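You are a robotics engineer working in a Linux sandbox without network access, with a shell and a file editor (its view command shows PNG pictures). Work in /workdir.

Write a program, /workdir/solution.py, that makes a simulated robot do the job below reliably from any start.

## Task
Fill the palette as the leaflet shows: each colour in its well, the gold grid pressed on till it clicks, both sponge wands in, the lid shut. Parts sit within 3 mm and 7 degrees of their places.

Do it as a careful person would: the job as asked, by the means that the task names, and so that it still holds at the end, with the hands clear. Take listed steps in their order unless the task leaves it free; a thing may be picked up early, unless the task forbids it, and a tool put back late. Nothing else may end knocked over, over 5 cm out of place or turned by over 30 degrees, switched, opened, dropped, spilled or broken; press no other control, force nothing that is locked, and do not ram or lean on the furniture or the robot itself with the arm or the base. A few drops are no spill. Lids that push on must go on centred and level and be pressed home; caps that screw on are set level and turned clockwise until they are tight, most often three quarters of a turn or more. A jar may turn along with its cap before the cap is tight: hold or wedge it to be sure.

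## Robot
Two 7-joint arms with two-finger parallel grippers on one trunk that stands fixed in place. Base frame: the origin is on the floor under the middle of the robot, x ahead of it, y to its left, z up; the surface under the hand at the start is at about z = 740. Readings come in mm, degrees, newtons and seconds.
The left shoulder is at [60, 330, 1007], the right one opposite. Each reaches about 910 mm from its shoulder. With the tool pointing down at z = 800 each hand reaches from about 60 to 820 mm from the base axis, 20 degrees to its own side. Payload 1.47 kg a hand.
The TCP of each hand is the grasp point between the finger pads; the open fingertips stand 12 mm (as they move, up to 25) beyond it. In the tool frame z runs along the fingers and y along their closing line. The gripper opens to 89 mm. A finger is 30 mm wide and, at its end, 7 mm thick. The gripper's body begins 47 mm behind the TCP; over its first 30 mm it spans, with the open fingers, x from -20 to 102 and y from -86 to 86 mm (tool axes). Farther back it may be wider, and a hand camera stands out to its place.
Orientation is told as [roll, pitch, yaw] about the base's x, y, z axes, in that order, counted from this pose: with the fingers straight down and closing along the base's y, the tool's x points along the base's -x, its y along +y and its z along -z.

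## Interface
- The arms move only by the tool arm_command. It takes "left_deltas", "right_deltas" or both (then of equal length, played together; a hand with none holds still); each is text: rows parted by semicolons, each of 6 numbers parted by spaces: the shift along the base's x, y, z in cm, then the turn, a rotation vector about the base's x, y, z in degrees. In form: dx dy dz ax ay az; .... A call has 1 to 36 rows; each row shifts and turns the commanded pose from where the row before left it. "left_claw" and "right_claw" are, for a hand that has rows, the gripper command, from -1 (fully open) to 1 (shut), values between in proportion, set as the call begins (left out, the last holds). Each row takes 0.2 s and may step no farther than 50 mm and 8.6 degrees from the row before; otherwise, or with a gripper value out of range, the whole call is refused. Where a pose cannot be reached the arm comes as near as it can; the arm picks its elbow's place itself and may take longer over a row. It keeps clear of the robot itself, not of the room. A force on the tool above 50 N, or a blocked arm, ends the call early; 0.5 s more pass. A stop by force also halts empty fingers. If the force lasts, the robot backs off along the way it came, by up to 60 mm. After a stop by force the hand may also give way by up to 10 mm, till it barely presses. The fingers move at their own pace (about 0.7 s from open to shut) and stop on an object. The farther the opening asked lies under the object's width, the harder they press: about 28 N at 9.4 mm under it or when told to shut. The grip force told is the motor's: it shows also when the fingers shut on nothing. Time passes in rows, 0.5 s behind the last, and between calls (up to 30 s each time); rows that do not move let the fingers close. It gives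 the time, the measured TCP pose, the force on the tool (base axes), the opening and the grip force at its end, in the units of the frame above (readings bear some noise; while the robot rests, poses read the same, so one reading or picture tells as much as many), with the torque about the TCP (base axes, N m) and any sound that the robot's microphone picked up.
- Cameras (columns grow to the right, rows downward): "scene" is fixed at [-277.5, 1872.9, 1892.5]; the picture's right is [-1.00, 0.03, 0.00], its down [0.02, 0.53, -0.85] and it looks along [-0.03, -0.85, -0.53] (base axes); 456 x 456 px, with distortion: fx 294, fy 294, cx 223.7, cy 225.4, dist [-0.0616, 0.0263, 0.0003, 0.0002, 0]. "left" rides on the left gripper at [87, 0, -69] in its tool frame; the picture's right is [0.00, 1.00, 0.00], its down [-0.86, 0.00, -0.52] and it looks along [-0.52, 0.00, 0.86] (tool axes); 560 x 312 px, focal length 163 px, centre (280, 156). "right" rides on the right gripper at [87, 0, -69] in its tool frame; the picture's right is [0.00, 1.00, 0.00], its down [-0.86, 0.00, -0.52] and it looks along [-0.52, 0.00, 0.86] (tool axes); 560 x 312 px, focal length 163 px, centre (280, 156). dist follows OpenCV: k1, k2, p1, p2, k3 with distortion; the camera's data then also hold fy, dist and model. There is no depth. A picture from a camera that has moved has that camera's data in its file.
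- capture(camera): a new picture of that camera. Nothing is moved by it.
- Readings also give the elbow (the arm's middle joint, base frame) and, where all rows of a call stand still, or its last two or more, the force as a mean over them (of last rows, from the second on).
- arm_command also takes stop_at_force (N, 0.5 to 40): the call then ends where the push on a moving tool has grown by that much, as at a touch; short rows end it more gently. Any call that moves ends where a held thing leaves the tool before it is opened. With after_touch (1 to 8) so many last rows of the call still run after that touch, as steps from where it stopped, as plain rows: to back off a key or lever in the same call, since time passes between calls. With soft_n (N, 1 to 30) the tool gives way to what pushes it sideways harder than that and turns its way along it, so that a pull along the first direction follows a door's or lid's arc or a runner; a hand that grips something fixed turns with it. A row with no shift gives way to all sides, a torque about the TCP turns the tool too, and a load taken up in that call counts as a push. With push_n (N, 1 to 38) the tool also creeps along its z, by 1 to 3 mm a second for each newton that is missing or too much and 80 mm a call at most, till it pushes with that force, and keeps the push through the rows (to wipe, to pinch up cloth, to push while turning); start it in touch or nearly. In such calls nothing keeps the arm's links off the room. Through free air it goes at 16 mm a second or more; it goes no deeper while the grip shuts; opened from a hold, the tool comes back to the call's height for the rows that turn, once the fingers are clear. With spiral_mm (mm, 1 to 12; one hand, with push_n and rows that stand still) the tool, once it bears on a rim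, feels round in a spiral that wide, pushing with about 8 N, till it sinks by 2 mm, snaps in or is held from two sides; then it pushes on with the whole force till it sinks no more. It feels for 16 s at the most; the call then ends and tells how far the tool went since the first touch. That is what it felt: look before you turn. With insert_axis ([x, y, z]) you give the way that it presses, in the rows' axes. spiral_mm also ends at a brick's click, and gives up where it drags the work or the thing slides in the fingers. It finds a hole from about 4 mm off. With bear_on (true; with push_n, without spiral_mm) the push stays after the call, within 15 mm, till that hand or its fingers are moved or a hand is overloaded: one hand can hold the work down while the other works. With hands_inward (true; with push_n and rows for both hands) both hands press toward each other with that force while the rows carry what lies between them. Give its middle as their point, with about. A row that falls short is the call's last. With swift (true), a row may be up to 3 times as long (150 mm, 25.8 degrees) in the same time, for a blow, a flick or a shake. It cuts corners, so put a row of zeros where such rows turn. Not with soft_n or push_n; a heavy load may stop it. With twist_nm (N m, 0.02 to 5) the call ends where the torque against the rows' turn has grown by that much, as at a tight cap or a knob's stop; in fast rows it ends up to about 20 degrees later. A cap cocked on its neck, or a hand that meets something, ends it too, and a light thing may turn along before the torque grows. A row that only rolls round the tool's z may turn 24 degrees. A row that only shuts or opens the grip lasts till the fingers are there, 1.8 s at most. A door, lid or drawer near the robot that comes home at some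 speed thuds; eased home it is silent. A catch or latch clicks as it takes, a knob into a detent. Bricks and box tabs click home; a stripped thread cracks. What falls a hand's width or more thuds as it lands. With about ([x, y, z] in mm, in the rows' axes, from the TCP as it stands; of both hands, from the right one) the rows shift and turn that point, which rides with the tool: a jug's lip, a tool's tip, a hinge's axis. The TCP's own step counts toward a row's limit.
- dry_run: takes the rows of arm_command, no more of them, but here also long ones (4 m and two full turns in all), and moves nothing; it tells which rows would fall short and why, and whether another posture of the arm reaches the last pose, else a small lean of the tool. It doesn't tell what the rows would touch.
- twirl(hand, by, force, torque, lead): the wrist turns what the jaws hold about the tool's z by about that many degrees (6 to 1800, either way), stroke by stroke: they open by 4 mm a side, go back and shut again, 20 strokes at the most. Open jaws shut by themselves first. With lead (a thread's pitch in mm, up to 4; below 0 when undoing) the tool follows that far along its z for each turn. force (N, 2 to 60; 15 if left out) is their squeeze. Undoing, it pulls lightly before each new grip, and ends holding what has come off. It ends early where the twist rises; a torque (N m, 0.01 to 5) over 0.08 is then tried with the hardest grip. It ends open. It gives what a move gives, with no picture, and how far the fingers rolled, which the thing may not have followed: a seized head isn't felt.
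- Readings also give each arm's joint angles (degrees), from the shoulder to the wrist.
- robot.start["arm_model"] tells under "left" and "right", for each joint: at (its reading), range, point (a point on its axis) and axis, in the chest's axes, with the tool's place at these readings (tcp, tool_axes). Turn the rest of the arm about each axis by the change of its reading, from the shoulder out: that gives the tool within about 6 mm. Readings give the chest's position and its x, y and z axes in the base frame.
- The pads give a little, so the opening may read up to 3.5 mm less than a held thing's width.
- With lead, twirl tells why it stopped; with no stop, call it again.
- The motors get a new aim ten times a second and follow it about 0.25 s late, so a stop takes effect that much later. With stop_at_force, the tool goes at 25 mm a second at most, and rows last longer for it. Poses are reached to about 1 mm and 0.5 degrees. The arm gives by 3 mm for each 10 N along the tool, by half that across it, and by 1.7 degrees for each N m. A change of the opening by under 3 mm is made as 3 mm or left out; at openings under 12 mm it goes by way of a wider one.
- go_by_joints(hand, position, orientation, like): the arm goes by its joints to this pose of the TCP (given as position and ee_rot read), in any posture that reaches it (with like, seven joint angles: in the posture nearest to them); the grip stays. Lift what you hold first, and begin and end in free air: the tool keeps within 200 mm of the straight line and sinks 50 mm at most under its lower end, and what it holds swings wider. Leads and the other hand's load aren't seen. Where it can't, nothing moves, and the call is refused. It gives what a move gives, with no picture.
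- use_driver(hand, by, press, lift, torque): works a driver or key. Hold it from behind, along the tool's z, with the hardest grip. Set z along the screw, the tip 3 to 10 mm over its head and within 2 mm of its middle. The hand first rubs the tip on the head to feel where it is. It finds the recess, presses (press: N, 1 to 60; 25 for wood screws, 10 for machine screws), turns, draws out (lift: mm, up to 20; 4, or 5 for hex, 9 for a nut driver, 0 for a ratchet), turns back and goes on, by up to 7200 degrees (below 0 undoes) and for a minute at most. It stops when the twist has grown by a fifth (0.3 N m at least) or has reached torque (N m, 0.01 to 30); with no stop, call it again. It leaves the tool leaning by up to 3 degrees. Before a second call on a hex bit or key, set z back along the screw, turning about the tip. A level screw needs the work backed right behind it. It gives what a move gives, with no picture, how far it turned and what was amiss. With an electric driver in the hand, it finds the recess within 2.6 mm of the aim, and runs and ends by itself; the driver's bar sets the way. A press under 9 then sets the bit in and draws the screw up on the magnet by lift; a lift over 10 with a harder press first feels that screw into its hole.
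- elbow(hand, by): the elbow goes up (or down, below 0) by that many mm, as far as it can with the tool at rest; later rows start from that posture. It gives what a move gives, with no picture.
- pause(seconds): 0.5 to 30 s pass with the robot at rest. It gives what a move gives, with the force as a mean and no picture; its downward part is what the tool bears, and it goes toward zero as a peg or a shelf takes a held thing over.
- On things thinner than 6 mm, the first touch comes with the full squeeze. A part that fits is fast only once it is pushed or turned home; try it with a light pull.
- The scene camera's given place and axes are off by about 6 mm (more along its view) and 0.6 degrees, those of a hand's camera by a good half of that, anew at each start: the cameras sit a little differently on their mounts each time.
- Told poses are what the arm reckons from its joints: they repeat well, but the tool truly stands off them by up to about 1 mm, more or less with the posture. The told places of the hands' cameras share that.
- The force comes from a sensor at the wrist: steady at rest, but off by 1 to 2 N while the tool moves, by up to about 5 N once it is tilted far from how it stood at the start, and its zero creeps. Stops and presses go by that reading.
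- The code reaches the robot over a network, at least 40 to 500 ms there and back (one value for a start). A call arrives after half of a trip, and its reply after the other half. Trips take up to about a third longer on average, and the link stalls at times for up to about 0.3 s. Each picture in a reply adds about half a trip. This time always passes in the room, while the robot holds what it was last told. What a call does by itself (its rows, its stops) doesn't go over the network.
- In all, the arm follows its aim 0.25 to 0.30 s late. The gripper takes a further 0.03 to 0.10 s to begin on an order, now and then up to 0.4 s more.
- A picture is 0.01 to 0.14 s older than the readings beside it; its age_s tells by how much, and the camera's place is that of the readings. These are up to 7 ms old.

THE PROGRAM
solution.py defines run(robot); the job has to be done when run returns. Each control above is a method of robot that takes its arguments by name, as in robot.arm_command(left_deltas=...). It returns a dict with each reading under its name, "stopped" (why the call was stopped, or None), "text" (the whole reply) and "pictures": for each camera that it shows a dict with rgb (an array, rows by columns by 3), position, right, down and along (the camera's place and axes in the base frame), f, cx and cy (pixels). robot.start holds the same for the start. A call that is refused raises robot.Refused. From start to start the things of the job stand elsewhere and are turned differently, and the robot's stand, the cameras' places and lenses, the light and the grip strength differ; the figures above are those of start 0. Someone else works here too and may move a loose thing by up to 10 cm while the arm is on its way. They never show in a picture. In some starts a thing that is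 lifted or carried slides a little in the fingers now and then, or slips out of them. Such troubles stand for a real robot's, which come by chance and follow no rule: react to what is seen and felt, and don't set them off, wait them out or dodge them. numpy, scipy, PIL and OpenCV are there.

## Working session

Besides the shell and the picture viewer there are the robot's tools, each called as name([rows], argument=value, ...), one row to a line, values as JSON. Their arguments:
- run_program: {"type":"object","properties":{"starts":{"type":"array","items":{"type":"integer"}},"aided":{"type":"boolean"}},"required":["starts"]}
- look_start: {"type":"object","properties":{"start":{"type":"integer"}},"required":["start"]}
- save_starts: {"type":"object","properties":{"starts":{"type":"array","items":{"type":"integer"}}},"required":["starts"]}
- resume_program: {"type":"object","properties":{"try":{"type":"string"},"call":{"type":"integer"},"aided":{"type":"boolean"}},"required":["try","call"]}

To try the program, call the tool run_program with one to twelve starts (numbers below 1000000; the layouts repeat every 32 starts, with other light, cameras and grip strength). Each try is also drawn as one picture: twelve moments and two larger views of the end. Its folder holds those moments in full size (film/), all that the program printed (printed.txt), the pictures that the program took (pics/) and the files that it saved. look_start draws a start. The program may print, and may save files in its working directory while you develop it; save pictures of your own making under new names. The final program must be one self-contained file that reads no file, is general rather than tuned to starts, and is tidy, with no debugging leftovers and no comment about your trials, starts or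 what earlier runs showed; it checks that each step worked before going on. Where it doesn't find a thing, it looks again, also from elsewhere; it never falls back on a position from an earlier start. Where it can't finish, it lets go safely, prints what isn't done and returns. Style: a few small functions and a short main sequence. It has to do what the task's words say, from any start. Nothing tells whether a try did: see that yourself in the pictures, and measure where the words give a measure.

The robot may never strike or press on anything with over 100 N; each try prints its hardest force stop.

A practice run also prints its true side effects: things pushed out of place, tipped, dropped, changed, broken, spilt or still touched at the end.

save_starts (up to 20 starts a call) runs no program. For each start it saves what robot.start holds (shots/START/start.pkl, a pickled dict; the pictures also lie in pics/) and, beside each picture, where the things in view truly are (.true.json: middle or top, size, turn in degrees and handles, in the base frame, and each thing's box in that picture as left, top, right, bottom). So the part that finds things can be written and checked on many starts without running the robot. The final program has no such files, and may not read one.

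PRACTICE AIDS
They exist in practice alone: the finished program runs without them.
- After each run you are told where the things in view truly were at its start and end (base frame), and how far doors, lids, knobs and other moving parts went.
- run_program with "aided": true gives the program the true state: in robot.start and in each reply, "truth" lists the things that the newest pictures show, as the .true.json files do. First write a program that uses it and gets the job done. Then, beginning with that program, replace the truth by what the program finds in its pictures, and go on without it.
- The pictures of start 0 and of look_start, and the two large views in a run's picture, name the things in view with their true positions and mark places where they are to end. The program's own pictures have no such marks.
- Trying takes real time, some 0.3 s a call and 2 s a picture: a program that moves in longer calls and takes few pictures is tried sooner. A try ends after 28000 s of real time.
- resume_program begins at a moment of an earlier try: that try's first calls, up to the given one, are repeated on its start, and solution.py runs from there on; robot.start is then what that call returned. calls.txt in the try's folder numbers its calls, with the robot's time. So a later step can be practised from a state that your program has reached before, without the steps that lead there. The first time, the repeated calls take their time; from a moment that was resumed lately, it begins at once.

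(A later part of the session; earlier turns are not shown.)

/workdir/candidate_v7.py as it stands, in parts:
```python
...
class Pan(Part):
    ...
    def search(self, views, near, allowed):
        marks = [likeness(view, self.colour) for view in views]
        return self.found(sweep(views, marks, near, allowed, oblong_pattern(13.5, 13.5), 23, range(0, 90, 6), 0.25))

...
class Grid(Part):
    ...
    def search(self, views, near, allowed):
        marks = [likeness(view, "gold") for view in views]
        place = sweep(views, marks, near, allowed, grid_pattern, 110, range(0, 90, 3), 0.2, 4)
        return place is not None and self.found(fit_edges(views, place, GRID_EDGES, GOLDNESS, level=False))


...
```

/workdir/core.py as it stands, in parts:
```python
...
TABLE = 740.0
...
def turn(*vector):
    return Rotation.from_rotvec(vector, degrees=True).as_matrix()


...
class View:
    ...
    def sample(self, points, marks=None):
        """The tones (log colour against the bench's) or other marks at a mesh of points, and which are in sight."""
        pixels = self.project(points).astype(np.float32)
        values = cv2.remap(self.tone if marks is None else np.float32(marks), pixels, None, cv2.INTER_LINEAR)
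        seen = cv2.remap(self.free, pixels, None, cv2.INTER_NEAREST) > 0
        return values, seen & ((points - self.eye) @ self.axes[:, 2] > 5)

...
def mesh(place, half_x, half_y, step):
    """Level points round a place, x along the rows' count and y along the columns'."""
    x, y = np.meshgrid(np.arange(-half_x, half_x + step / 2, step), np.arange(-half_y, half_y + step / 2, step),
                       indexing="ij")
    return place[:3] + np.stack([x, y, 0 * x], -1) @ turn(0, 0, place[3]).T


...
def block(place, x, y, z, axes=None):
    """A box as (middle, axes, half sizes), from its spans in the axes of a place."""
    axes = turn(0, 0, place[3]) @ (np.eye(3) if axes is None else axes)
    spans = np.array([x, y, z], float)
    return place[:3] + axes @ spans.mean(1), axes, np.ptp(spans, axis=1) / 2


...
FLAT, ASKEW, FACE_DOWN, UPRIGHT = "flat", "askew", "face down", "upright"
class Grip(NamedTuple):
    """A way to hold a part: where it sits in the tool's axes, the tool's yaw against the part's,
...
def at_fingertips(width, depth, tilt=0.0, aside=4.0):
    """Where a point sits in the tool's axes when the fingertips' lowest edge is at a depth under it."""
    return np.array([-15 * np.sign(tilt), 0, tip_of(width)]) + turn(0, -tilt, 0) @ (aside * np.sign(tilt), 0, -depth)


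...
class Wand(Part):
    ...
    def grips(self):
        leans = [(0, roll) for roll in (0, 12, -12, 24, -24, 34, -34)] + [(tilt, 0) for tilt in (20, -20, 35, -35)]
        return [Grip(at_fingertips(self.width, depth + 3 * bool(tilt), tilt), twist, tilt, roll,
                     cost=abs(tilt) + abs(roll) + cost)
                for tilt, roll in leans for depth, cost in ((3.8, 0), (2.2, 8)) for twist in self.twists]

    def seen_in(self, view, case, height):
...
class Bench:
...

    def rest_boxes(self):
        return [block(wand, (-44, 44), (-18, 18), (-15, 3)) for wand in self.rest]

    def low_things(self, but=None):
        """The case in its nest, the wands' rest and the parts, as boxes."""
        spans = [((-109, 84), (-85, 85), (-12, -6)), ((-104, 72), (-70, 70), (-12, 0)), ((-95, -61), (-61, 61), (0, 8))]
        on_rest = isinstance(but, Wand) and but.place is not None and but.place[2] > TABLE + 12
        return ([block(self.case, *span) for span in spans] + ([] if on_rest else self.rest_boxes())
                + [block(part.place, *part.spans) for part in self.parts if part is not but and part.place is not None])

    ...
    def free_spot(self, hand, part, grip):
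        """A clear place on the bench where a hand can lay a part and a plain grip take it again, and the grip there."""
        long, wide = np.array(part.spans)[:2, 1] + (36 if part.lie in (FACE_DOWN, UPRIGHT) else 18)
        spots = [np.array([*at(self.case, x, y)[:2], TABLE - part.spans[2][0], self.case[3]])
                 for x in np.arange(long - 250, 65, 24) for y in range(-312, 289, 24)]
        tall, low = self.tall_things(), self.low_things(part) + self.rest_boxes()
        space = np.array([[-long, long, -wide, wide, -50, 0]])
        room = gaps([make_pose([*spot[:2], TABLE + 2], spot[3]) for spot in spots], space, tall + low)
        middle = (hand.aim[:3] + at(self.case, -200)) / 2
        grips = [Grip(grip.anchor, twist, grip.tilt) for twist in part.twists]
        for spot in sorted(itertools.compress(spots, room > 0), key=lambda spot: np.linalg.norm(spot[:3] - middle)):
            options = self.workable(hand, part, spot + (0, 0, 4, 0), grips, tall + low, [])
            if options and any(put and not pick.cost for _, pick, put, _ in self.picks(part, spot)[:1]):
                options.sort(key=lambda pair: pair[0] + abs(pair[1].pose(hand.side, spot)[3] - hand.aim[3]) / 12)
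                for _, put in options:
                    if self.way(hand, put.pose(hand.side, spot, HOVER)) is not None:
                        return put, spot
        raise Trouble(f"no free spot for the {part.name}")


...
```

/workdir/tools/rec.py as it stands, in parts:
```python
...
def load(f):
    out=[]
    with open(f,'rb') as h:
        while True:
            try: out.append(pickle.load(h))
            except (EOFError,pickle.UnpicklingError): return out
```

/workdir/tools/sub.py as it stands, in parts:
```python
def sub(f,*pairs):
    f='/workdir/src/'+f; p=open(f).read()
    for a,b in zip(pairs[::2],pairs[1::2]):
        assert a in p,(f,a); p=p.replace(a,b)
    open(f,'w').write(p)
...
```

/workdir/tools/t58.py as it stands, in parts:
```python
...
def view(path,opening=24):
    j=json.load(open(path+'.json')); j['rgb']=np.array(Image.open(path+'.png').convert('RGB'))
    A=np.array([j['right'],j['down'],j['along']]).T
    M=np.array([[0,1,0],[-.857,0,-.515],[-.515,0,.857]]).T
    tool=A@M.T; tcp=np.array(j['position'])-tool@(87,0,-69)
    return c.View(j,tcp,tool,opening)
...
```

run_program(starts=[3000,3001,3002,3003,3004,3005,3006,3007,3008,3009], aided=true)

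```text
start 3000: the program ran to its end; ended at 786 s after 401 calls; force stops 0; side effects: none; picture: runs/044_start3000/film.png
truly, at the start (base frame, mm): cream colour pan middle [687.0, 16.0, 744.0], turned -27.0 degrees; yellow colour pan middle [406.0, 98.0, 744.0], turned 91.0 degrees; orange colour pan middle [664.0, -157.0, 744.0], turned -150.0 degrees; pink colour pan middle [370.0, -89.0, 744.0], turned 104.0 degrees; red colour pan middle [401.0, 33.0, 744.0], turned 162.0 degrees; brown colour pan middle [394.0, 155.0, 744.0], turned -117.0 degrees; green colour pan middle [562.0, -267.0, 744.0], turned 175.0 degrees; blue colour pan middle [679.0, 131.0, 744.0], turned -120.0 degrees; purple colour pan middle [440.0, 239.0, 744.0], turned 42.0 degrees; sponge wand middle [450.0, -272.0, 755.0], turned 141.0 degrees; sponge wand middle [484.0, -300.0, 755.0], turned 141.0 degrees; gold grid middle [563.0, 159.0, 744.0], turned 6.0 degrees; palette lid middle [631.0, -70.0, 839.0], turned to 112.0 degrees (shut 0.0, open 112.0); applicator rest middle [467.0, -285.0, 748.0], turned -129.0 degrees; palette case middle [522.0, -70.0, 754.0], turned -90.0 degrees; serum bottle middle [476.0, 300.0, 778.0], turned -84.0 degrees
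truly, at the end (base frame, mm): cream colour pan middle [575.0, -31.0, 752.0], turned 90.0 degrees; yellow colour pan middle [575.0, -69.0, 752.0], turned 90.0 degrees; orange colour pan middle [574.0, -107.0, 752.0], turned -90.0 degrees; pink colour pan middle [537.0, -31.0, 752.0], turned 90.0 degrees; red colour pan middle [536.0, -69.0, 752.0], turned -180.0 degrees; brown colour pan middle [536.0, -107.0, 752.0], turned -89.0 degrees; green colour pan middle [498.0, -31.0, 752.0], turned -180.0 degrees; blue colour pan middle [499.0, -69.0, 752.0], turned 180.0 degrees; purple colour pan middle [499.0, -107.0, 752.0], turned 0.0 degrees; sponge wand middle [466.0, -70.0, 754.0], turned -180.0 degrees; sponge wand middle [451.0, -70.0, 754.0], turned 0.0 degrees; gold grid middle [537.0, -69.0, 756.0], turned 0.0 degrees; palette lid middle [519.0, -69.0, 762.0], turned to -0.0 degrees (shut 0.0, open 112.0); palette case middle [523.0, -69.0, 754.0], turned -90.0 degrees; balm stick middle [346.0, 300.0, 771.0], turned -84.0 degrees; applicator rest middle [467.0, -285.0, 748.0], turned -129.0 degrees
truly, parts that move: palette lid turns from 0 (shut) to 112 (open) degrees: 112 at the start, -0 to 112 on the way, -0 at the end
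[0] MODE on twin
[332] STAGED drop inner wand [ 494. -300.  811. -279.    0.    0.]
[332] staged

start 3001: the program ran to its end; ended at 1097 s after 519 calls; force stops 0; side effects: none; picture: runs/044_start3001/film.png
truly, at the start (base frame, mm): cream colour pan middle [743.0, -179.0, 744.0], turned 171.0 degrees; yellow colour pan middle [399.0, -260.0, 744.0], turned 113.0 degrees; orange colour pan middle [537.0, -232.0, 744.0], turned 97.0 degrees; pink colour pan middle [419.0, -200.0, 744.0], turned -152.0 degrees; red colour pan middle [746.0, -320.0, 744.0], turned -154.0 degrees; brown colour pan middle [432.0, -23.0, 744.0], turned 168.0 degrees; green colour pan middle [543.0, -412.0, 744.0], turned 50.0 degrees; blue colour pan middle [489.0, 157.0, 744.0], turned -85.0 degrees; purple colour pan middle [415.0, -126.0, 744.0], turned -132.0 degrees; sponge wand middle [617.0, -311.0, 755.0], turned 176.0 degrees; sponge wand middle [661.0, -314.0, 755.0], turned 176.0 degrees; gold grid middle [652.0, 118.0, 744.0], turned 108.0 degrees; palette lid middle [681.0, -120.0, 839.0], turned to 112.0 degrees (shut 0.0, open 112.0); applicator rest middle [639.0, -312.0, 748.0], turned -94.0 degrees; palette case middle [572.0, -120.0, 754.0], turned -90.0 degrees; serum bottle middle [526.0, 250.0, 778.0], turned -84.0 degrees
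truly, at the end (base frame, mm): cream colour pan middle [625.0, -82.0, 752.0], turned -180.0 degrees; yellow colour pan middle [625.0, -119.0, 752.0], turned -180.0 degrees; orange colour pan middle [625.0, -158.0, 752.0], turned -180.0 degrees; pink colour pan middle [587.0, -82.0, 752.0], turned -90.0 degrees; red colour pan middle [587.0, -120.0, 752.0], turned -90.0 degrees; brown colour pan middle [587.0, -158.0, 752.0], turned -180.0 degrees; green colour pan middle [549.0, -82.0, 752.0], turned 90.0 degrees; blue colour pan middle [549.0, -120.0, 752.0], turned -180.0 degrees; purple colour pan middle [548.0, -157.0, 752.0], turned 180.0 degrees; sponge wand middle [618.0, -314.0, 755.0], turned 175.0 degrees; sponge wand middle [627.0, -267.0, 751.0], turned 151.0 degrees; gold grid middle [587.0, -119.0, 756.0], turned 90.0 degrees; palette lid middle [682.0, -119.0, 839.0], turned to 112.0 degrees (shut 0.0, open 112.0); palette case middle [573.0, -119.0, 754.0], turned -90.0 degrees; applicator rest middle [639.0, -315.0, 748.0], turned -95.0 degrees; leaflet middle [911.0, -131.0, 873.0], turned -93.0 degrees
truly, parts that move: palette lid turns from 0 (shut) to 112 (open) degrees: 112 at the start, 81.5 to 112 on the way, 112 at the end
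[0] MODE pan on rest
[81] STAGED drop yellow pan [ 660. -352.  841.  -67.   -0.   -0.]
[81] staged
[309] the inner wand has been displaced
[329] the fingers missed the inner wand
[351] the fingers missed the inner wand
[373] the fingers missed the inner wand
[395] the fingers missed the inner wand
[401] the outer wand has been displaced
[424] the fingers missed the inner wand
[441] the fingers missed the inner wand
[455] the fingers can't get down to the inner wand
[469] the fingers can't get down to the inner wand
[487] no free spot for the inner wand
[489] no free spot for the inner wand
[491] no free spot for the inner wand
[493] no free spot for the inner wand
[495] no free spot for the inner wand
[497] no free spot for the inner wand
[499] no free spot for the inner wand
[501] no free spot for the inner wand
[503] no free spot for the inner wand
[505] no free spot for the inner wand
[507] no free spot for the inner wand
[509] no free spot for the inner wand
[511] no free spot for the inner wand
[513] no free spot for the inner wand
[513] Not done, as a step failed again and again: the inner wand is not in, the outer wand is not in, the lid is not shut.

start 3002: the program ran to its end; ended at 631 s after 371 calls; force stops 0; side effects: none; picture: runs/044_start3002/film.png
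truly, at the start (base frame, mm): cream colour pan middle [513.0, 60.0, 744.0], turned 161.0 degrees; yellow colour pan middle [439.0, -12.0, 744.0], turned -127.0 degrees; orange colour pan middle [485.0, -270.0, 744.0], turned 178.0 degrees; pink colour pan middle [493.0, -46.0, 744.0], turned -173.0 degrees; red colour pan middle [793.0, -88.0, 744.0], turned 142.0 degrees; brown colour pan middle [657.0, 63.0, 744.0], turned 175.0 degrees; green colour pan middle [469.0, 218.0, 744.0], turned -81.0 degrees; blue colour pan middle [446.0, 47.0, 744.0], turned 154.0 degrees; purple colour pan middle [431.0, 111.0, 744.0], turned 159.0 degrees; sponge wand middle [732.0, -294.0, 755.0], turned -168.0 degrees; sponge wand middle [775.0, -285.0, 755.0], turned -168.0 degrees; gold grid middle [657.0, 173.0, 744.0], turned 6.0 degrees; balm stick middle [446.0, 300.0, 771.0], turned -84.0 degrees; cream jar middle [511.0, 300.0, 760.0], turned -84.0 degrees; palette case middle [622.0, -70.0, 754.0], turned -90.0 degrees; serum bottle middle [576.0, 300.0, 778.0], turned -84.0 degrees
truly, at the end (base frame, mm): cream colour pan middle [675.0, -31.0, 752.0], turned -180.0 degrees; yellow colour pan middle [675.0, -69.0, 752.0], turned -90.0 degrees; orange colour pan middle [675.0, -107.0, 752.0], turned 180.0 degrees; pink colour pan middle [637.0, -31.0, 752.0], turned -180.0 degrees; red colour pan middle [637.0, -69.0, 752.0], turned -90.0 degrees; brown colour pan middle [637.0, -107.0, 752.0], turned -180.0 degrees; green colour pan middle [599.0, -31.0, 752.0], turned 180.0 degrees; blue colour pan middle [599.0, -69.0, 752.0], turned 90.0 degrees; purple colour pan middle [599.0, -108.0, 752.0], turned 90.0 degrees; sponge wand middle [566.0, -70.0, 754.0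], turned -180.0 degrees; sponge wand middle [551.0, -69.0, 754.0], turned 180.0 degrees; gold grid middle [637.0, -69.0, 756.0], turned 0.0 degrees; palette lid middle [619.0, -69.0, 762.0], turned to -0.0 degrees (shut 0.0, open 112.0); palette case middle [623.0, -69.0, 754.0], turned -90.0 degrees; applicator rest middle [754.0, -290.0, 748.0], turned -78.0 degrees; balm stick middle [446.0, 300.0, 771.0], turned -84.0 degrees
truly, parts that move: palette lid turns from 0 (shut) to 112 (open) degrees: 112 at the start, -0 to 112 on the way, -0 at the end
[0] MODE first over tray
[56] the cream pan is not where it was
[135] the right hand was stopped in row 4 (right hand): the held thing left the tool
[324] STAGED drop inner wand [556. -75. 810. -85.   0.   0.]
[324] staged

start 3003: the program ran to its end; ended at 909 s after 420 calls; force stops 0; side effects: none; picture: runs/044_start3003/film.png
truly, at the start (base frame, mm): cream colour pan middle [335.0, -50.0, 744.0], turned 29.0 degrees; yellow colour pan middle [517.0, 79.0, 744.0], turned -54.0 degrees; orange colour pan middle [334.0, -152.0, 744.0], turned -117.0 degrees; pink colour pan middle [327.0, 166.0, 744.0], turned 154.0 degrees; red colour pan middle [334.0, -311.0, 744.0], turned -24.0 degrees; brown colour pan middle [630.0, 55.0, 744.0], turned 69.0 degrees; green colour pan middle [693.0, -379.0, 744.0], turned 168.0 degrees; blue colour pan middle [673.0, -17.0, 744.0], turned 51.0 degrees; purple colour pan middle [406.0, 112.0, 744.0], turned -171.0 degrees; sponge wand middle [596.0, -223.0, 755.0], turned -172.0 degrees; sponge wand middle [639.0, -217.0, 755.0], turned -172.0 degrees; gold grid middle [614.0, 187.0, 744.0], turned -103.0 degrees; palette lid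 middle [631.0, -70.0, 839.0], turned to 112.0 degrees (shut 0.0, open 112.0); palette case middle [522.0, -70.0, 754.0], turned -90.0 degrees; serum bottle middle [476.0, 300.0, 778.0], turned -84.0 degrees; applicator rest middle [617.0, -220.0, 748.0], turned -82.0 degrees
truly, at the end (base frame, mm): cream colour pan middle [575.0, -32.0, 752.0], turned 90.0 degrees; yellow colour pan middle [575.0, -70.0, 752.0], turned 180.0 degrees; orange colour pan middle [574.0, -109.0, 752.0], turned -90.0 degrees; pink colour pan middle [537.0, -32.0, 752.0], turned 90.0 degrees; red colour pan middle [537.0, -70.0, 752.0], turned 0.0 degrees; brown colour pan middle [537.0, -108.0, 752.0], turned 180.0 degrees; green colour pan middle [498.0, -32.0, 752.0], turned -90.0 degrees; blue colour pan middle [498.0, -70.0, 752.0], turned 180.0 degrees; purple colour pan middle [499.0, -108.0, 752.0], turned 180.0 degrees; sponge wand middle [451.0, -69.0, 754.0], turned 180.0 degrees; sponge wand middle [466.0, -70.0, 754.0], turned 180.0 degrees; gold grid middle [537.0, -70.0, 756.0], turned -90.0 degrees; palette lid middle [519.0, -70.0, 762.0], turned to -0.0 degrees (shut 0.0, open 112.0); palette case middle [523.0, -70.0, 754.0], turned -90.0 degrees; applicator rest middle [620.0, -222.0, 748.0], turned -83.0 degrees; balm stick middle [346.0, 300.0, 771.0], turned -84.0 degrees
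truly, parts that move: palette lid turns from 0 (shut) to 112 (open) degrees: 112 at the start, -0 to 112 on the way, -0 at the end
[0] MODE pan on rest
[86] STAGED drop yellow pan [ 592. -189.  864.  -53.   -0.   -0.]
[86] staged
[337] the outer wand has been displaced

start 3004: the program ran to its end; ended at 961 s after 488 calls; force stops 0; side effects: none; picture: runs/044_start3004/film.png
truly, at the start (base frame, mm): cream colour pan middle [433.0, -23.0, 744.0], turned 8.0 degrees; yellow colour pan middle [728.0, -450.0, 744.0], turned -16.0 degrees; orange colour pan middle [521.0, -277.0, 744.0], turned -124.0 degrees; pink colour pan middle [570.0, 76.0, 744.0], turned -97.0 degrees; red colour pan middle [493.0, -1.0, 744.0], turned -19.0 degrees; brown colour pan middle [564.0, 192.0, 744.0], turned -74.0 degrees; green colour pan middle [635.0, -240.0, 744.0], turned -9.0 degrees; blue colour pan middle [696.0, 179.0, 744.0], turned -78.0 degrees; purple colour pan middle [461.0, -309.0, 744.0], turned 87.0 degrees; sponge wand middle [666.0, -334.0, 755.0], turned 169.0 degrees; sponge wand middle [710.0, -342.0, 755.0], turned 169.0 degrees; gold grid middle [689.0, 64.0, 744.0], turned -99.0 degrees; balm stick middle [446.0, 250.0, 771.0], turned -84.0 degrees; cream jar middle [511.0, 250.0, 760.0], turned -84.0 degrees; serum bottle middle [576.0, 250.0, 778.0], turned -84.0 degrees; soap carton middle [646.0, 250.0, 765.0], turned -84.0 degrees
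truly, at the end (base frame, mm): cream colour pan middle [675.0, -81.0, 752.0], turned -180.0 degrees; yellow colour pan middle [674.0, -119.0, 752.0], turned 90.0 degrees; orange colour pan middle [675.0, -157.0, 752.0], turned -90.0 degrees; pink colour pan middle [636.0, -81.0, 752.0], turned -90.0 degrees; red colour pan middle [636.0, -119.0, 752.0], turned 0.0 degrees; brown colour pan middle [637.0, -158.0, 752.0], turned -90.0 degrees; green colour pan middle [599.0, -81.0, 752.0], turned 90.0 degrees; blue colour pan middle [598.0, -119.0, 752.0], turned 180.0 degrees; purple colour pan middle [599.0, -158.0, 752.0], turned -180.0 degrees; sponge wand middle [552.0, -119.0, 754.0], turned 0.0 degrees; sponge wand middle [567.0, -120.0, 754.0], turned -180.0 degrees; gold grid middle [637.0, -119.0, 756.0], turned -90.0 degrees; palette lid middle [619.0, -119.0, 762.0], turned to -0.0 degrees (shut 0.0, open 112.0); palette case middle [623.0, -119.0, 754.0], turned -90.0 degrees; applicator rest middle [684.0, -337.0, 748.0], turned -101.0 degrees; leaflet middle [953.0, -168.0, 873.0], turned -94.0 degrees
truly, parts that move: palette lid turns from 0 (shut) to 112 (open) degrees: 112 at the start, -0 to 112 on the way, -0 at the end
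[0] MODE pan on rest
[39] STAGED drop cream pan [ 704. -377.  858.    8.   -0.    0.]
[39] staged
[298] the inner wand has been displaced
[318] the fingers missed the inner wand
[324] the outer wand has been displaced
[348] the fingers missed the inner wand
[363] the fingers can't get down to the inner wand
[377] the fingers can't get down to the inner wand
[406] the fingers can't get down to the outer wand

start 3005: the program ran to its end; ended at 1272 s after 610 calls; force stops 0; side effects: none; picture: runs/044_start3005/film.png
truly, at the start (base frame, mm): cream colour pan middle [429.0, -95.0, 744.0], turned 50.0 degrees; yellow colour pan middle [699.0, -189.0, 744.0], turned -117.0 degrees; orange colour pan middle [542.0, -295.0, 744.0], turned -110.0 degrees; pink colour pan middle [389.0, -22.0, 744.0], turned -11.0 degrees; red colour pan middle [456.0, -178.0, 744.0], turned -140.0 degrees; brown colour pan middle [725.0, -100.0, 744.0], turned -153.0 degrees; green colour pan middle [782.0, 34.0, 744.0], turned -117.0 degrees; blue colour pan middle [423.0, 35.0, 744.0], turned 50.0 degrees; purple colour pan middle [431.0, 125.0, 744.0], turned -20.0 degrees; sponge wand middle [625.0, -298.0, 755.0], turned 156.0 degrees; sponge wand middle [665.0, -316.0, 755.0], turned 156.0 degrees; gold grid middle [644.0, 156.0, 744.0], turned -76.0 degrees; palette lid middle [681.0, -70.0, 839.0], turned to 112.0 degrees (shut 0.0, open 112.0); palette case middle [572.0, -70.0, 754.0], turned -90.0 degrees; serum bottle middle [526.0, 300.0, 778.0], turned -84.0 degrees; cream jar middle [461.0, 300.0, 760.0], turned -84.0 degrees
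truly, at the end (base frame, mm): cream colour pan middle [624.0, -31.0, 752.0], turned 90.0 degrees; yellow colour pan middle [625.0, -69.0, 752.0], turned -90.0 degrees; orange colour pan middle [624.0, -108.0, 752.0], turned -90.0 degrees; pink colour pan middle [587.0, -31.0, 752.0], turned 0.0 degrees; red colour pan middle [587.0, -69.0, 752.0], turned 0.0 degrees; brown colour pan middle [587.0, -107.0, 752.0], turned -90.0 degrees; green colour pan middle [548.0, -31.0, 752.0], turned -90.0 degrees; blue colour pan middle [549.0, -69.0, 752.0], turned 90.0 degrees; purple colour pan middle [548.0, -107.0, 752.0], turned 0.0 degrees; sponge wand middle [630.0, -296.0, 755.0], turned 150.0 degrees; sponge wand middle [659.0, -289.0, 755.0], turned -39.0 degrees; gold grid middle [587.0, -69.0, 756.0], turned -90.0 degrees; palette lid middle [682.0, -69.0, 839.0], turned to 112.0 degrees (shut 0.0, open 112.0); palette case middle [573.0, -69.0, 754.0], turned -90.0 degrees; balm stick middle [396.0, 300.0, 771.0], turned -84.0 degrees; applicator rest middle [650.0, -306.0, 748.0], turned -120.0 degrees
truly, parts that move: palette lid turns from 0 (shut) to 112 (open) degrees: 112 at the start, 81.8 to 112 on the way, 112 at the end
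[0] MODE on twin
[323] STAGED drop inner wand [ 636. -290.  811. -311.    0.    0.]
[323] staged
[346] the fingers missed the inner wand
[367] the fingers missed the inner wand
[385] the fingers can't get down to the inner wand
[409] the fingers missed the inner wand
[415] the outer wand has been displaced
[437] the fingers can't get down to the inner wand
[457] the fingers can't get down to the inner wand
[478] the fingers missed the inner wand
[496] the fingers missed the inner wand
[511] the fingers can't get down to the inner wand
[525] the fingers can't get down to the inner wand
[539] the fingers can't get down to the inner wand
[555] the fingers missed the inner wand
[573] the fingers missed the inner wand
[591] the fingers missed the inner wand
[609] the fingers missed the inner wand
[609] Not done, as a step failed again and again: the inner wand is not in, the outer wand is not in, the lid is not shut.

start 3006: the program ran to its end; ended at 874 s after 502 calls; force stops 0; side effects: none; picture: runs/044_start3006/film.png
truly, at the start (base frame, mm): cream colour pan middle [494.0, 126.0, 744.0], turned 78.0 degrees; yellow colour pan middle [462.0, -209.0, 744.0], turned -114.0 degrees; orange colour pan middle [718.0, -205.0, 744.0], turned 106.0 degrees; pink colour pan middle [490.0, 76.0, 744.0], turned -85.0 degrees; red colour pan middle [491.0, -311.0, 744.0], turned 131.0 degrees; brown colour pan middle [381.0, 78.0, 744.0], turned -3.0 degrees; green colour pan middle [582.0, -349.0, 744.0], turned 20.0 degrees; blue colour pan middle [660.0, -92.0, 744.0], turned 178.0 degrees; purple colour pan middle [447.0, 219.0, 744.0], turned 42.0 degrees; sponge wand middle [597.0, -258.0, 755.0], turned 171.0 degrees; sponge wand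 middle [640.0, -265.0, 755.0], turned 171.0 degrees; gold grid middle [668.0, 150.0, 744.0], turned -15.0 degrees; palette case middle [522.0, -70.0, 754.0], turned -90.0 degrees; palette lid middle [631.0, -70.0, 839.0], turned to 112.0 degrees (shut 0.0, open 112.0); applicator rest middle [618.0, -261.0, 748.0], turned -99.0 degrees; balm stick middle [346.0, 300.0, 771.0], turned -84.0 degrees
truly, at the end (base frame, mm): cream colour pan middle [574.0, -32.0, 752.0], turned 91.0 degrees; yellow colour pan middle [575.0, -70.0, 752.0], turned -90.0 degrees; orange colour pan middle [575.0, -108.0, 752.0], turned -180.0 degrees; pink colour pan middle [536.0, -33.0, 752.0], turned -90.0 degrees; red colour pan middle [536.0, -71.0, 752.0], turned -180.0 degrees; brown colour pan middle [536.0, -108.0, 752.0], turned 0.0 degrees; green colour pan middle [499.0, -32.0, 752.0], turned 90.0 degrees; blue colour pan middle [499.0, -70.0, 752.0], turned -180.0 degrees; purple colour pan middle [498.0, -108.0, 752.0], turned -90.0 degrees; sponge wand middle [451.0, -70.0, 754.0], turned -180.0 degrees; sponge wand middle [466.0, -71.0, 754.0], turned -180.0 degrees; gold grid middle [537.0, -70.0, 756.0], turned 0.0 degrees; palette lid middle [519.0, -70.0, 762.0], turned to -0.0 degrees (shut 0.0, open 112.0); palette case middle [523.0, -70.0, 754.0], turned -90.0 degrees; applicator rest middle [618.0, -261.0, 748.0], turned -99.0 degrees; balm stick middle [346.0, 300.0, 771.0], turned -84.0 degrees
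truly, parts that move: palette lid turns from 0 (shut) to 112 (open) degrees: 112 at the start, -0 to 112 on the way, -0 at the end
[0] MODE second over tray
[53] the cream pan is not where it was
[244] the left hand was stopped in row 10 (left hand): the held thing left the tool
[292] the left hand was stopped in row 6 (left hand): the held thing left the tool
[385] STAGED drop outer wand [ 455.  -56.  810. -266.    0.    0.]
[385] staged
[411] the fingers missed the outer wand
[437] the fingers missed the outer wand

start 3007: the program ran to its end; ended at 573 s after 348 calls; force stops 0; side effects: none; picture: runs/044_start3007/film.png
truly, at the start (base frame, mm): cream colour pan middle [455.0, 242.0, 744.0], turned -53.0 degrees; yellow colour pan middle [637.0, -193.0, 744.0], turned -42.0 degrees; orange colour pan middle [472.0, -214.0, 744.0], turned -135.0 degrees; pink colour pan middle [684.0, 90.0, 744.0], turned -128.0 degrees; red colour pan middle [582.0, -194.0, 744.0], turned -101.0 degrees; brown colour pan middle [532.0, 117.0, 744.0], turned 50.0 degrees; green colour pan middle [563.0, -333.0, 744.0], turned -111.0 degrees; blue colour pan middle [544.0, 177.0, 744.0], turned 98.0 degrees; purple colour pan middle [587.0, 109.0, 744.0], turned 153.0 degrees; sponge wand middle [647.0, -307.0, 755.0], turned 153.0 degrees; sponge wand middle [686.0, -327.0, 755.0], turned 153.0 degrees; gold grid middle [715.0, 204.0, 744.0], turned 91.0 degrees; balm stick middle [446.0, 300.0, 771.0], turned -84.0 degrees; applicator rest middle [666.0, -317.0, 748.0], turned -117.0 degrees; cream jar middle [511.0, 300.0, 760.0], turned -84.0 degrees; serum bottle middle [576.0, 300.0, 778.0], turned -84.0 degrees
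truly, at the end (base frame, mm): cream colour pan middle [675.0, -32.0, 752.0], turned -90.0 degrees; yellow colour pan middle [675.0, -70.0, 752.0], turned 0.0 degrees; orange colour pan middle [675.0, -108.0, 752.0], turned -91.0 degrees; pink colour pan middle [637.0, -32.0, 752.0], turned 180.0 degrees; red colour pan middle [637.0, -70.0, 752.0], turned 0.0 degrees; brown colour pan middle [637.0, -108.0, 752.0], turned 89.0 degrees; green colour pan middle [599.0, -32.0, 752.0], turned -90.0 degrees; blue colour pan middle [599.0, -70.0, 752.0], turned 90.0 degrees; purple colour pan middle [598.0, -109.0, 752.0], turned 179.0 degrees; sponge wand middle [566.0, -71.0, 754.0], turned -180.0 degrees; sponge wand middle [551.0, -71.0, 754.0], turned 180.0 degrees; gold grid middle [637.0, -70.0, 756.0], turned 90.0 degrees; palette lid middle [619.0, -70.0, 762.0], turned to -0.0 degrees (shut 0.0, open 112.0); palette case middle [623.0, -70.0, 754.0], turned -90.0 degrees; leaflet middle [868.0, -117.0, 873.0], turned -92.0 degrees; applicator rest middle [666.0, -317.0, 748.0], turned -117.0 degrees
truly, parts that move: palette lid turns from 0 (shut) to 112 (open) degrees: 112 at the start, -0 to 112 on the way, -0 at the end
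[0] MODE wrong slot
[298] STAGED
[298] staged

start 3008: the program ran to its end; ended at 1575 s after 676 calls; force stops 0; side effects: none; picture: runs/044_start3008/film.png
truly, at the start (base frame, mm): cream colour pan middle [543.0, -204.0, 744.0], turned 132.0 degrees; yellow colour pan middle [450.0, -238.0, 744.0], turned -135.0 degrees; orange colour pan middle [578.0, -284.0, 744.0], turned 174.0 degrees; pink colour pan middle [484.0, -108.0, 744.0], turned -43.0 degrees; red colour pan middle [608.0, -225.0, 744.0], turned -74.0 degrees; brown colour pan middle [707.0, 44.0, 744.0], turned 72.0 degrees; green colour pan middle [475.0, 20.0, 744.0], turned 121.0 degrees; blue colour pan middle [461.0, 182.0, 744.0], turned 26.0 degrees; purple colour pan middle [778.0, -110.0, 744.0], turned -31.0 degrees; sponge wand middle [677.0, -263.0, 755.0], turned 164.0 degrees; sponge wand middle [719.0, -276.0, 755.0], turned 164.0 degrees; gold grid middle [657.0, 172.0, 744.0], turned 132.0 degrees; balm stick middle [446.0, 300.0, 771.0], turned -84.0 degrees; applicator rest middle [698.0, -269.0, 748.0], turned -106.0 degrees; cream jar middle [511.0, 300.0, 760.0], turned -84.0 degrees; palette case middle [622.0, -70.0, 754.0], turned -90.0 degrees
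truly, at the end (base frame, mm): cream colour pan middle [675.0, -31.0, 752.0], turned 180.0 degrees; yellow colour pan middle [675.0, -70.0, 752.0], turned -90.0 degrees; orange colour pan middle [675.0, -108.0, 752.0], turned -90.0 degrees; pink colour pan middle [637.0, -32.0, 752.0], turned 0.0 degrees; red colour pan middle [637.0, -69.0, 752.0], turned 0.0 degrees; brown colour pan middle [637.0, -108.0, 752.0], turned -180.0 degrees; green colour pan middle [599.0, -32.0, 752.0], turned 180.0 degrees; blue colour pan middle [599.0, -70.0, 752.0], turned 0.0 degrees; purple colour pan middle [598.0, -108.0, 752.0], turned -90.0 degrees; sponge wand middle [570.0, -191.0, 744.0], turned 90.0 degrees; sponge wand middle [707.0, -296.0, 754.0], turned -5.0 degrees; gold grid middle [637.0, -70.0, 756.0], turned 90.0 degrees; palette lid middle [732.0, -70.0, 839.0], turned to 112.0 degrees (shut 0.0, open 112.0); palette case middle [623.0, -70.0, 754.0], turned -90.0 degrees; applicator rest middle [705.0, -283.0, 748.0], turned -108.0 degrees; leaflet middle [939.0, -109.0, 873.0], turned -90.0 degrees
truly, parts that move: palette lid turns from 0 (shut) to 112 (open) degrees: 112 at the start, 81.6 to 112 on the way, 112 at the end
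[0] MODE pan on rest
[69] STAGED drop cream pan [ 712. -305.  861.  -48.   -0.   -0.]
[69] staged
[162] the pink pan is not where it was
[360] the inner wand has been displaced
[364] the outer wand has been displaced
[384] the fingers can't get down to the inner wand
[405] the fingers missed the inner wand
[423] the fingers missed the inner wand
[441] the fingers missed the inner wand
[471] the fingers can't get down to the outer wand
[493] the fingers missed the outer wand
[514] the fingers missed the outer wand
[533] the fingers can't get down to the outer wand
[552] the fingers can't get down to the outer wand
[571] the fingers can't get down to the outer wand
[590] the fingers can't get down to the outer wand
[612] the fingers missed the outer wand
[631] the fingers can't get down to the outer wand
[651] the fingers can't get down to the outer wand
[674] the fingers missed the outer wand
[674] Not done, as a step failed again and again: the inner wand is not in, the outer wand is not in, the lid is not shut.

start 3009: the program ran to its end; ended at 767 s after 416 calls; force stops 0; side effects: none; picture: runs/044_start3009/film.png
truly, at the start (base frame, mm): cream colour pan middle [493.0, 14.0, 744.0], turned -87.0 degrees; yellow colour pan middle [645.0, -289.0, 744.0], turned 35.0 degrees; orange colour pan middle [628.0, -401.0, 744.0], turned -3.0 degrees; pink colour pan middle [409.0, 33.0, 744.0], turned -93.0 degrees; red colour pan middle [384.0, -47.0, 744.0], turned 28.0 degrees; brown colour pan middle [440.0, 133.0, 744.0], turned -131.0 degrees; green colour pan middle [392.0, -366.0, 744.0], turned -16.0 degrees; blue colour pan middle [543.0, 153.0, 744.0], turned 144.0 degrees; purple colour pan middle [416.0, -171.0,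 744.0], turned 66.0 degrees; sponge wand middle [494.0, -336.0, 755.0], turned -149.0 degrees; sponge wand middle [531.0, -313.0, 755.0], turned -149.0 degrees; gold grid middle [687.0, 108.0, 744.0], turned 90.0 degrees; applicator rest middle [512.0, -325.0, 748.0], turned -59.0 degrees; balm stick middle [396.0, 250.0, 771.0], turned -84.0 degrees; cream jar middle [461.0, 250.0, 760.0], turned -84.0 degrees; serum bottle middle [526.0, 250.0, 778.0], turned -84.0 degrees
truly, at the end (base frame, mm): cream colour pan middle [625.0, -82.0, 752.0], turned -90.0 degrees; yellow colour pan middle [624.0, -119.0, 752.0], turned 90.0 degrees; orange colour pan middle [624.0, -158.0, 752.0], turned 90.0 degrees; pink colour pan middle [587.0, -82.0, 752.0], turned -90.0 degrees; red colour pan middle [587.0, -119.0, 752.0], turned 90.0 degrees; brown colour pan middle [587.0, -158.0, 752.0], turned -90.0 degrees; green colour pan middle [549.0, -81.0, 752.0], turned 0.0 degrees; blue colour pan middle [548.0, -119.0, 752.0], turned 90.0 degrees; purple colour pan middle [549.0, -158.0, 752.0], turned 90.0 degrees; sponge wand middle [501.0, -120.0, 754.0], turned -180.0 degrees; sponge wand middle [516.0, -120.0, 754.0], turned 180.0 degrees; gold grid middle [587.0, -120.0, 756.0], turned 90.0 degrees; palette lid middle [569.0, -119.0, 762.0], turned to -0.0 degrees (shut 0.0, open 112.0); palette case middle [573.0, -119.0, 754.0], turned -90.0 degrees; applicator rest middle [512.0, -325.0, 748.0], turned -59.0 degrees; leaflet middle [880.0, -199.0, 873.0], turned -89.0 degrees
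truly, parts that move: palette lid turns from 0 (shut) to 112 (open) degrees: 112 at the start, -0 to 112 on the way, -0 at the end
[0] MODE pan on rest
[56] STAGED drop yellow pan [ 473. -302.  851.  -54.    0.   -0.]
[56] staged
[90] the yellow pan is not to be found
[157] the fingers missed the yellow pan
```

```bash
cd /workdir && cp candidate_v7.py solution.py && cat > tools/t64.py <<'E'
import sys,re; sys.path[:0]=['/workdir/tools']
from rec import load
import numpy as np
run=sys.argv[1]; L=load(f'/workdir/runs/{run}/log.pkl'); n=0
for line in open(f'/workdir/runs/{run}/trace.txt'):
    if line[0].isdigit(): n=int(line.split()[0]); last=line
    if line.startswith('# < look_for') and 'wand' in line:
        T=[[t for t in L[k][2].get('truth',[]) if t['name'].startswith('sponge')] for k in range(n,n-8,-1)]
        T=max(T,key=len)
        print(n,line.split('None')[1].split('cpu')[0].strip(),'| true',[(t['centre'],t.get('yaw'),t.get('tilt')) for t in T])
    if 'PRINT' in line and 'wand' in line: 
        m=re.search(r'(\[[-\d.,]+\]) (\[[-\d.,]+\]) F\S+ w (\S+)',last); print('      ',line[8:].strip(),m and m.groups())
E
for r in 3001 3005; do python tools/t64.py 044_start$r | head -20 | sed 's/\.0//g'; echo; done
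```

```text
       the inner wand has been displaced None
319 inner wand@[642.8, -323.8, 758, 108] askew | true [([617, -311, 755], 176, 90), ([641, -324, 755], -158, 91)]
       the fingers missed the inner wand ('[652.3,-320.2,784.9]', '[23.7,0.3,108]', '0')
341 inner wand@[641.8, -325.8, 758, 108] askew | true [([616, -312, 755], 176, 90), ([640, -325, 755], -158, 91)]
       the fingers missed the inner wand ('[650.2,-322.6,784.9]', '[-24,0,-72]', '0')
363 inner wand@[639.8, -326.8, 758, 108] askew | true [([615, -313, 755], 175, 90), ([638, -326, 755], -159, 91)]
       the fingers missed the inner wand ('[639.8,-327.3,783.3]', '[0.6,0.2,-72.4]', '0')
385 inner wand@[639.8, -325.8, 758, 104] askew | true [([614, -312, 755], 175, 90), ([638, -325, 755], -159, 91)]
       the fingers missed the inner wand ('[640.1,-325.7,783]', '[-0.1,0.3,104.1]', '0')
       the outer wand has been displaced None
409 inner wand@[640.8, -324.8, 758, 104] askew | true [([612, -311, 755], 176, 90), ([639, -324, 755], 9, 91)]
417 outer wand@[613.7, -311.4, 758, 84] askew | true [([612, -311, 755], 176, 90), ([639, -324, 755], 9, 91)]
       the fingers missed the inner wand ('[640.5,-324.9,782.9]', '[-0.2,-0.1,-76]', '0')
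434 inner wand@[637.8, -325.8, 758, 104] askew | true [([614, -312, 755], 176, 90), ([636, -326, 755], -167, 91)]
       the fingers missed the inner wand ('[637.5,-326.3,783.1]', '[0,0,104.2]', '0')
451 inner wand@[639.8, -326.8, 756, 104] askew | true [([614, -313, 755], 176, 90), ([638, -327, 755], -163, 91)]
       the fingers can't get down to the inner wand ('[648.7,-324.8,784.5]', '[-23.9,-0.2,-75.8]', '15.1')
465 inner wand@[639.8, -326.8, 758, 104] askew | true [([615, -313, 755], 176, 90), ([639, -327, 755], -163, 91)]
       the fingers can't get down to the inner wand ('[649.1,-324.2,784]', '[24,0.1,104.2]', '15.7')
479 inner wand@[641.8, -326.8, 758, 104] askew | true [([617, -313, 755], 176, 90), ([640, -327, 755], -163, 91)]

       STAGED drop inner wand [ 636. -290.  811. -311.    0.    0.] ('[636.8,-290.4,810.3]', '[0.1,0,49]', '32')
336 inner wand@[661.6, -295.4, 756, 60] askew | true [([625, -298, 755], 156, 90), ([661, -296, 755], 153, 89)]
       the fingers missed the inner wand ('[661.4,-295.4,783]', '[-0.1,0.3,59.9]', '0')
358 inner wand@[665.6, -297.4, 758, 60] askew | true [([628, -300, 755], 156, 90), ([665, -298, 755], 153, 89)]
       the fingers missed the inner wand ('[666.1,-297.2,783]', '[-0.4,-0.2,-119.9]', '0')
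379 inner wand@[665.6, -299.4, 756, 60] askew | true [([628, -301, 755], 154, 90), ([664, -299, 755], 152, 89)]
       the fingers can't get down to the inner wand ('[673.5,-305,783.3]', '[-24.1,0.1,-120]', '15.8')
397 inner wand@[667.6, -299.4, 758, 60] askew | true [([630, -301, 755], 153, 90), ([666, -300, 755], 152, 89)]
       the fingers missed the inner wand ('[660.4,-294.2,781.6]', '[24.4,0.2,-119.9]', '0')
       the outer wand has been displaced None
424 inner wand@[669.6, -300.4, 756, 60] askew | true [([631, -301, 755], 153, 90), ([668, -301, 755], 151, 89)]
432 outer wand@[631, -300.6, 758, 60] askew | true [([631, -301, 755], 153, 90), ([668, -301, 755], 151, 89)]
       the fingers can't get down to the inner wand ('[677.6,-304.4,783]', '[24.1,0,60.1]', '15.8')
450 inner wand@[671.6, -301.4, 756, 60] askew | true [([633, -301, 755], 153, 90), ([670, -302, 755], 150, 89)]
       the fingers can't get down to the inner wand ('[663.6,-296.8,781.1]', '[-24.2,0,60.2]', '15.2')
470 inner wand@[668.6, -296.4, 756, 60] askew | true [([630, -296, 755], 152, 90), ([668, -297, 755], 150, 89)]
       the fingers missed the inner wand ('[668.6,-296,783]', '[-0.4,0,-119.7]', '0')
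488 inner wand@[665.6, -295.4, 758, 56] askew | true [([630, -296, 755], 151, 90), ([665, -295, 755], 151, 89)]
       the fingers missed the inner wand ('[666.4,-294.7,783.2]', '[-0.1,-0.1,56]', '0')
506 inner wand@[667.6, -294.4, 756, 60] askew | true [([629, -295, 755], 151, 90), ([666, -295, 755], 149, 89)]
```

```bash
cd /workdir && python - <<'E'
import sys; sys.path[:0]=['/workdir','/workdir/tools']
import numpy as np, core as c, cv2
from rec import load
from t58 import view
from PIL import Image
L=load('runs/044_start3005/log.pkl')
print([t for k,a,r in L[:40] for t in r.get('truth',[]) if t['name'].startswith('applicator')][0])
d='/workdir/runs/043_start2048/pics/'
T=[]
for n,z in (('443_right',757),('445_right',757),('447_right',757),('449_right',757)):
    v=view(d+n,89); pts=c.mesh(np.array([697,-267,z,73.]),50,50,0.35)
    vals,seen=v.sample(pts,v.rgb); im=np.uint8(np.clip((vals-60)*1.8,0,255)*seen[...,None]).copy()
    for x in range(-40,41,10): cv2.line(im,(0,int((x+50)/.35)),(8,int((x+50)/.35)),(255,0,0) if x else (0,255,0)); cv2.line(im,(int((x+50)/.35),0),(int((x+50)/.35),8),(255,0,0) if x else (0,255,0))
    T.append(im)
Image.fromarray(np.hstack(T)).save('view/rest.png')
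E
grep -n -A12 "^479" runs/044_start3001/trace.txt | cut -c1-150 | tail -9; sed -n '/^48[5-7] /p' runs/044_start3001/trace.txt | cut -c1-150
```

```text
{'name': 'applicator rest', 'centre': [645.0, -307.0, 748.0], 'size': [70.0, 80.0, 16.0], 'yaw': -114.0, 'tilt': 0, 'foot_top_z': [740.0, 756.0]}
739-481 arm r 3  1024.5 [636.0,-311.5,795.4] [-0.3,35.0,103.9] F[-1.4,-0.4,-0.1] w 16.4   | J[48,42,-41,106,-14,41,101]
740-482 arm r 14 saf=4.0 1028.2 [638.6,-321.4,778.6] [-0.3,35.1,103.9] F[-1.4,-0.1,0.1] w 16.4   | J[46,44,-40,106,-13,39,101]
741-483 arm r 2  1029.4 [639.6,-321.6,778.6] [-0.3,35.0,103.9] F[-1.4,-0.3,0.2] w 16.4   | J[46,44,-40,105,-13,39,101]
742-484 arm r 2  1030.6 [640.5,-320.0,778.1] [0.3,34.8,104.2] F[-1.5,-0.2,0.1] w 16.4   | J[46,45,-40,105,-13,40,100]
743-485 arm r 2  1031.8 [640.2,-321.2,778.3] [0.3,34.8,104.2] F[-1.3,-0.1,0.1] w 16.4   | J[46,45,-40,105,-13,39,100]
744-486 arm r 3 claw=1.0 1033.5 [640.1,-321.1,778.3] [-0.3,35.0,103.9] F[-1.4,-0.4,0.0] w 5.9   | J[46,45,-40,105,-13,39,101]
745-487 arm r 5  1035.3 [634.0,-297.9,814.3] [0.1,35.2,103.8] F[-1.3,-0.2,-0.1] w 5.9   | J[50,40,-42,105,-14,45,102]
746-# < take (right,None,None)  cpu 0.2
747-# > lay_aside . right
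485 arm r 2  1031.8 [640.2,-321.2,778.3] [0.3,34.8,104.2] F[-1.3,-0.1,0.1] w 16.4   | J[46,45,-40,105,-13,39,100]
486 arm r 3 claw=1.0 1033.5 [640.1,-321.1,778.3] [-0.3,35.0,103.9] F[-1.4,-0.4,0.0] w 5.9   | J[46,45,-40,105,-13,39,101]
487 arm r 5  1035.3 [634.0,-297.9,814.3] [0.1,35.2,103.8] F[-1.3,-0.2,-0.1] w 5.9   | J[50,40,-42,105,-14,45,102]
```

View /workdir/view/rest.png

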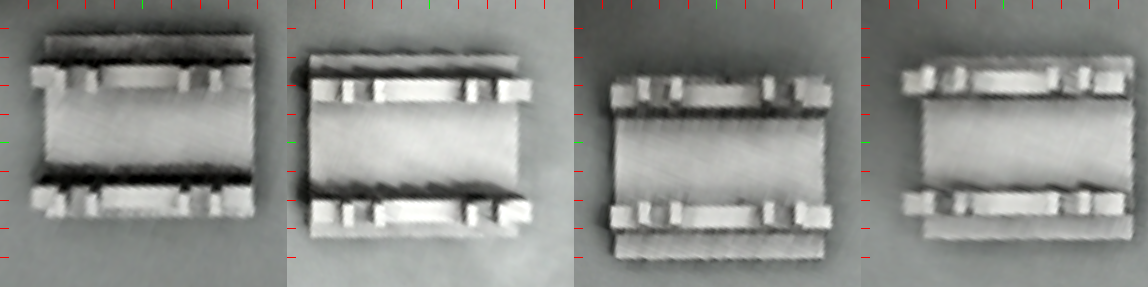

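```bash
cd /workdir && python - <<'E'
import sys,glob; sys.path[:0]=['/workdir/tools']
from sub import sub,cut
sub('p5_bench.py','''    def rest_boxes(self):
        return [block(wand, (-44, 44), (-18, 18), (-15, 3)) for wand in self.rest]
''','''    def rest_boxes(self, part=None):
        """The wands' rest: as a whole, or for a wand that has left its notches, as a plate with two ribs."""
        if not isinstance(part, Wand) or part.place is None:
            return [block(wand, (-44, 44), (-18, 18), (-15, 3)) for wand in self.rest]
        if part.lie == FLAT and part.place[2] > TABLE + 12:
            return []
        return [block(wand, x, (-22, 22), (-15, top)) for wand in self.rest
                for x, top in (((-35, 35), -11), ((-26, -18), 3), ((18, 26), 3))]
''','''        on_rest = isinstance(but, Wand) and but.place is not None and but.place[2] > TABLE + 12
        return ([block(self.case, *span) for span in spans] + ([] if on_rest else self.rest_boxes())
''','''        return ([block(self.case, *span) for span in spans] + self.rest_boxes(but)
''','spot + (0, 0, 4, 0), grips','spot + (0, 0, 7, 0), grips')
sub('p4_parts.py','''        return [Grip(at_fingertips(self.width, depth + 3 * bool(tilt), tilt), twist, tilt, roll,
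                     cost=abs(tilt) + abs(roll) + cost)
                for tilt, roll in leans for depth, cost in ((3.8, 0), (2.2, 8)) for twist in self.twists]
''','''        plain = [Grip(at_fingertips(self.width, depth + 3 * bool(tilt), tilt), twist, tilt, roll,
                      cost=abs(tilt) + abs(roll) + cost)
                 for tilt, roll in leans for depth, cost in ((3.8, 0), (2.2, 8)) for twist in self.twists]
        shifted = [grip._replace(anchor=grip.anchor + turn(0, -grip.tilt, 0) @ (shift, 0, 0), cost=grip.cost + abs(shift))
                   for grip in plain if grip.cost == abs(grip.tilt) for shift in (-24, -18, -12, -6, 6, 12, 18, 24)]
        return plain + shifted * (self.lie == ASKEW)
''')
E
python tools/dv.py; awk 'length>120' core.py; grep -n "def bench_for" -A22 tools/plan0.py | cut -c1-170
```

```text
        shifted = [grip._replace(anchor=grip.anchor + turn(0, -grip.tilt, 0) @ (shift, 0, 0), cost=grip.cost + abs(shift))
5:def bench_for(s):
6-    st=pickle.load(open(f'/workdir/shots/{s}/start.pkl','rb')); r=Fake(st)
7-    H={h:Hand(r,h) for h in('left','right')}
8-    b=Bench(H,np.array([*case_true(s),752,0.])); T=truth(s); w=[]
9-    for t in T:
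10-        c=t['centre']
11-        for p in b.pans:
12-            if t['name'].startswith(p.name.split()[0]+' col'): p.place=np.array([c[0],c[1],748,t['yaw']],float)
13-        if t['name']=='gold grid': b.grid.place=np.array([c[0],c[1],748,t['yaw']],float)
14-        if t['name']=='sponge wand': w.append(np.array([*c,t['yaw']+90],float))
15-    for a,p in zip(b.wands,w): a.place=p
16-    b.rest=w; b.leaflet[0]=max(b.case[0]+214,max(p.place[0] for p in b.pans if p.place is not None)+45)
17-    for h in H.values():
18-        spot=np.array([340,480 if h.side=='left' else b.case[1]-260,1020]); h.aim=make_pose(spot,middle_yaw(h.side,spot)+(-100 if h.side=='left' else 100))
19-    return b
20-if __name__=='__main__':
21-  for s in map(int,sys.argv[1:]) if sys.argv[1:] else range(32):
22-    b=bench_for(s); out=[]; t0=time.time(); b.active=b.hands['right']
23-    hid=[p for p in b.pans if p.place is not None and b.hidden(p)]
24-    for n,p in enumerate(hid+b.parts):
25-        if p.place is None: continue
26-        b.lid=LID_UPRIGHT if n<len(hid) else 111
27-        for k in range(1 if n<len(hid) else 2):
```

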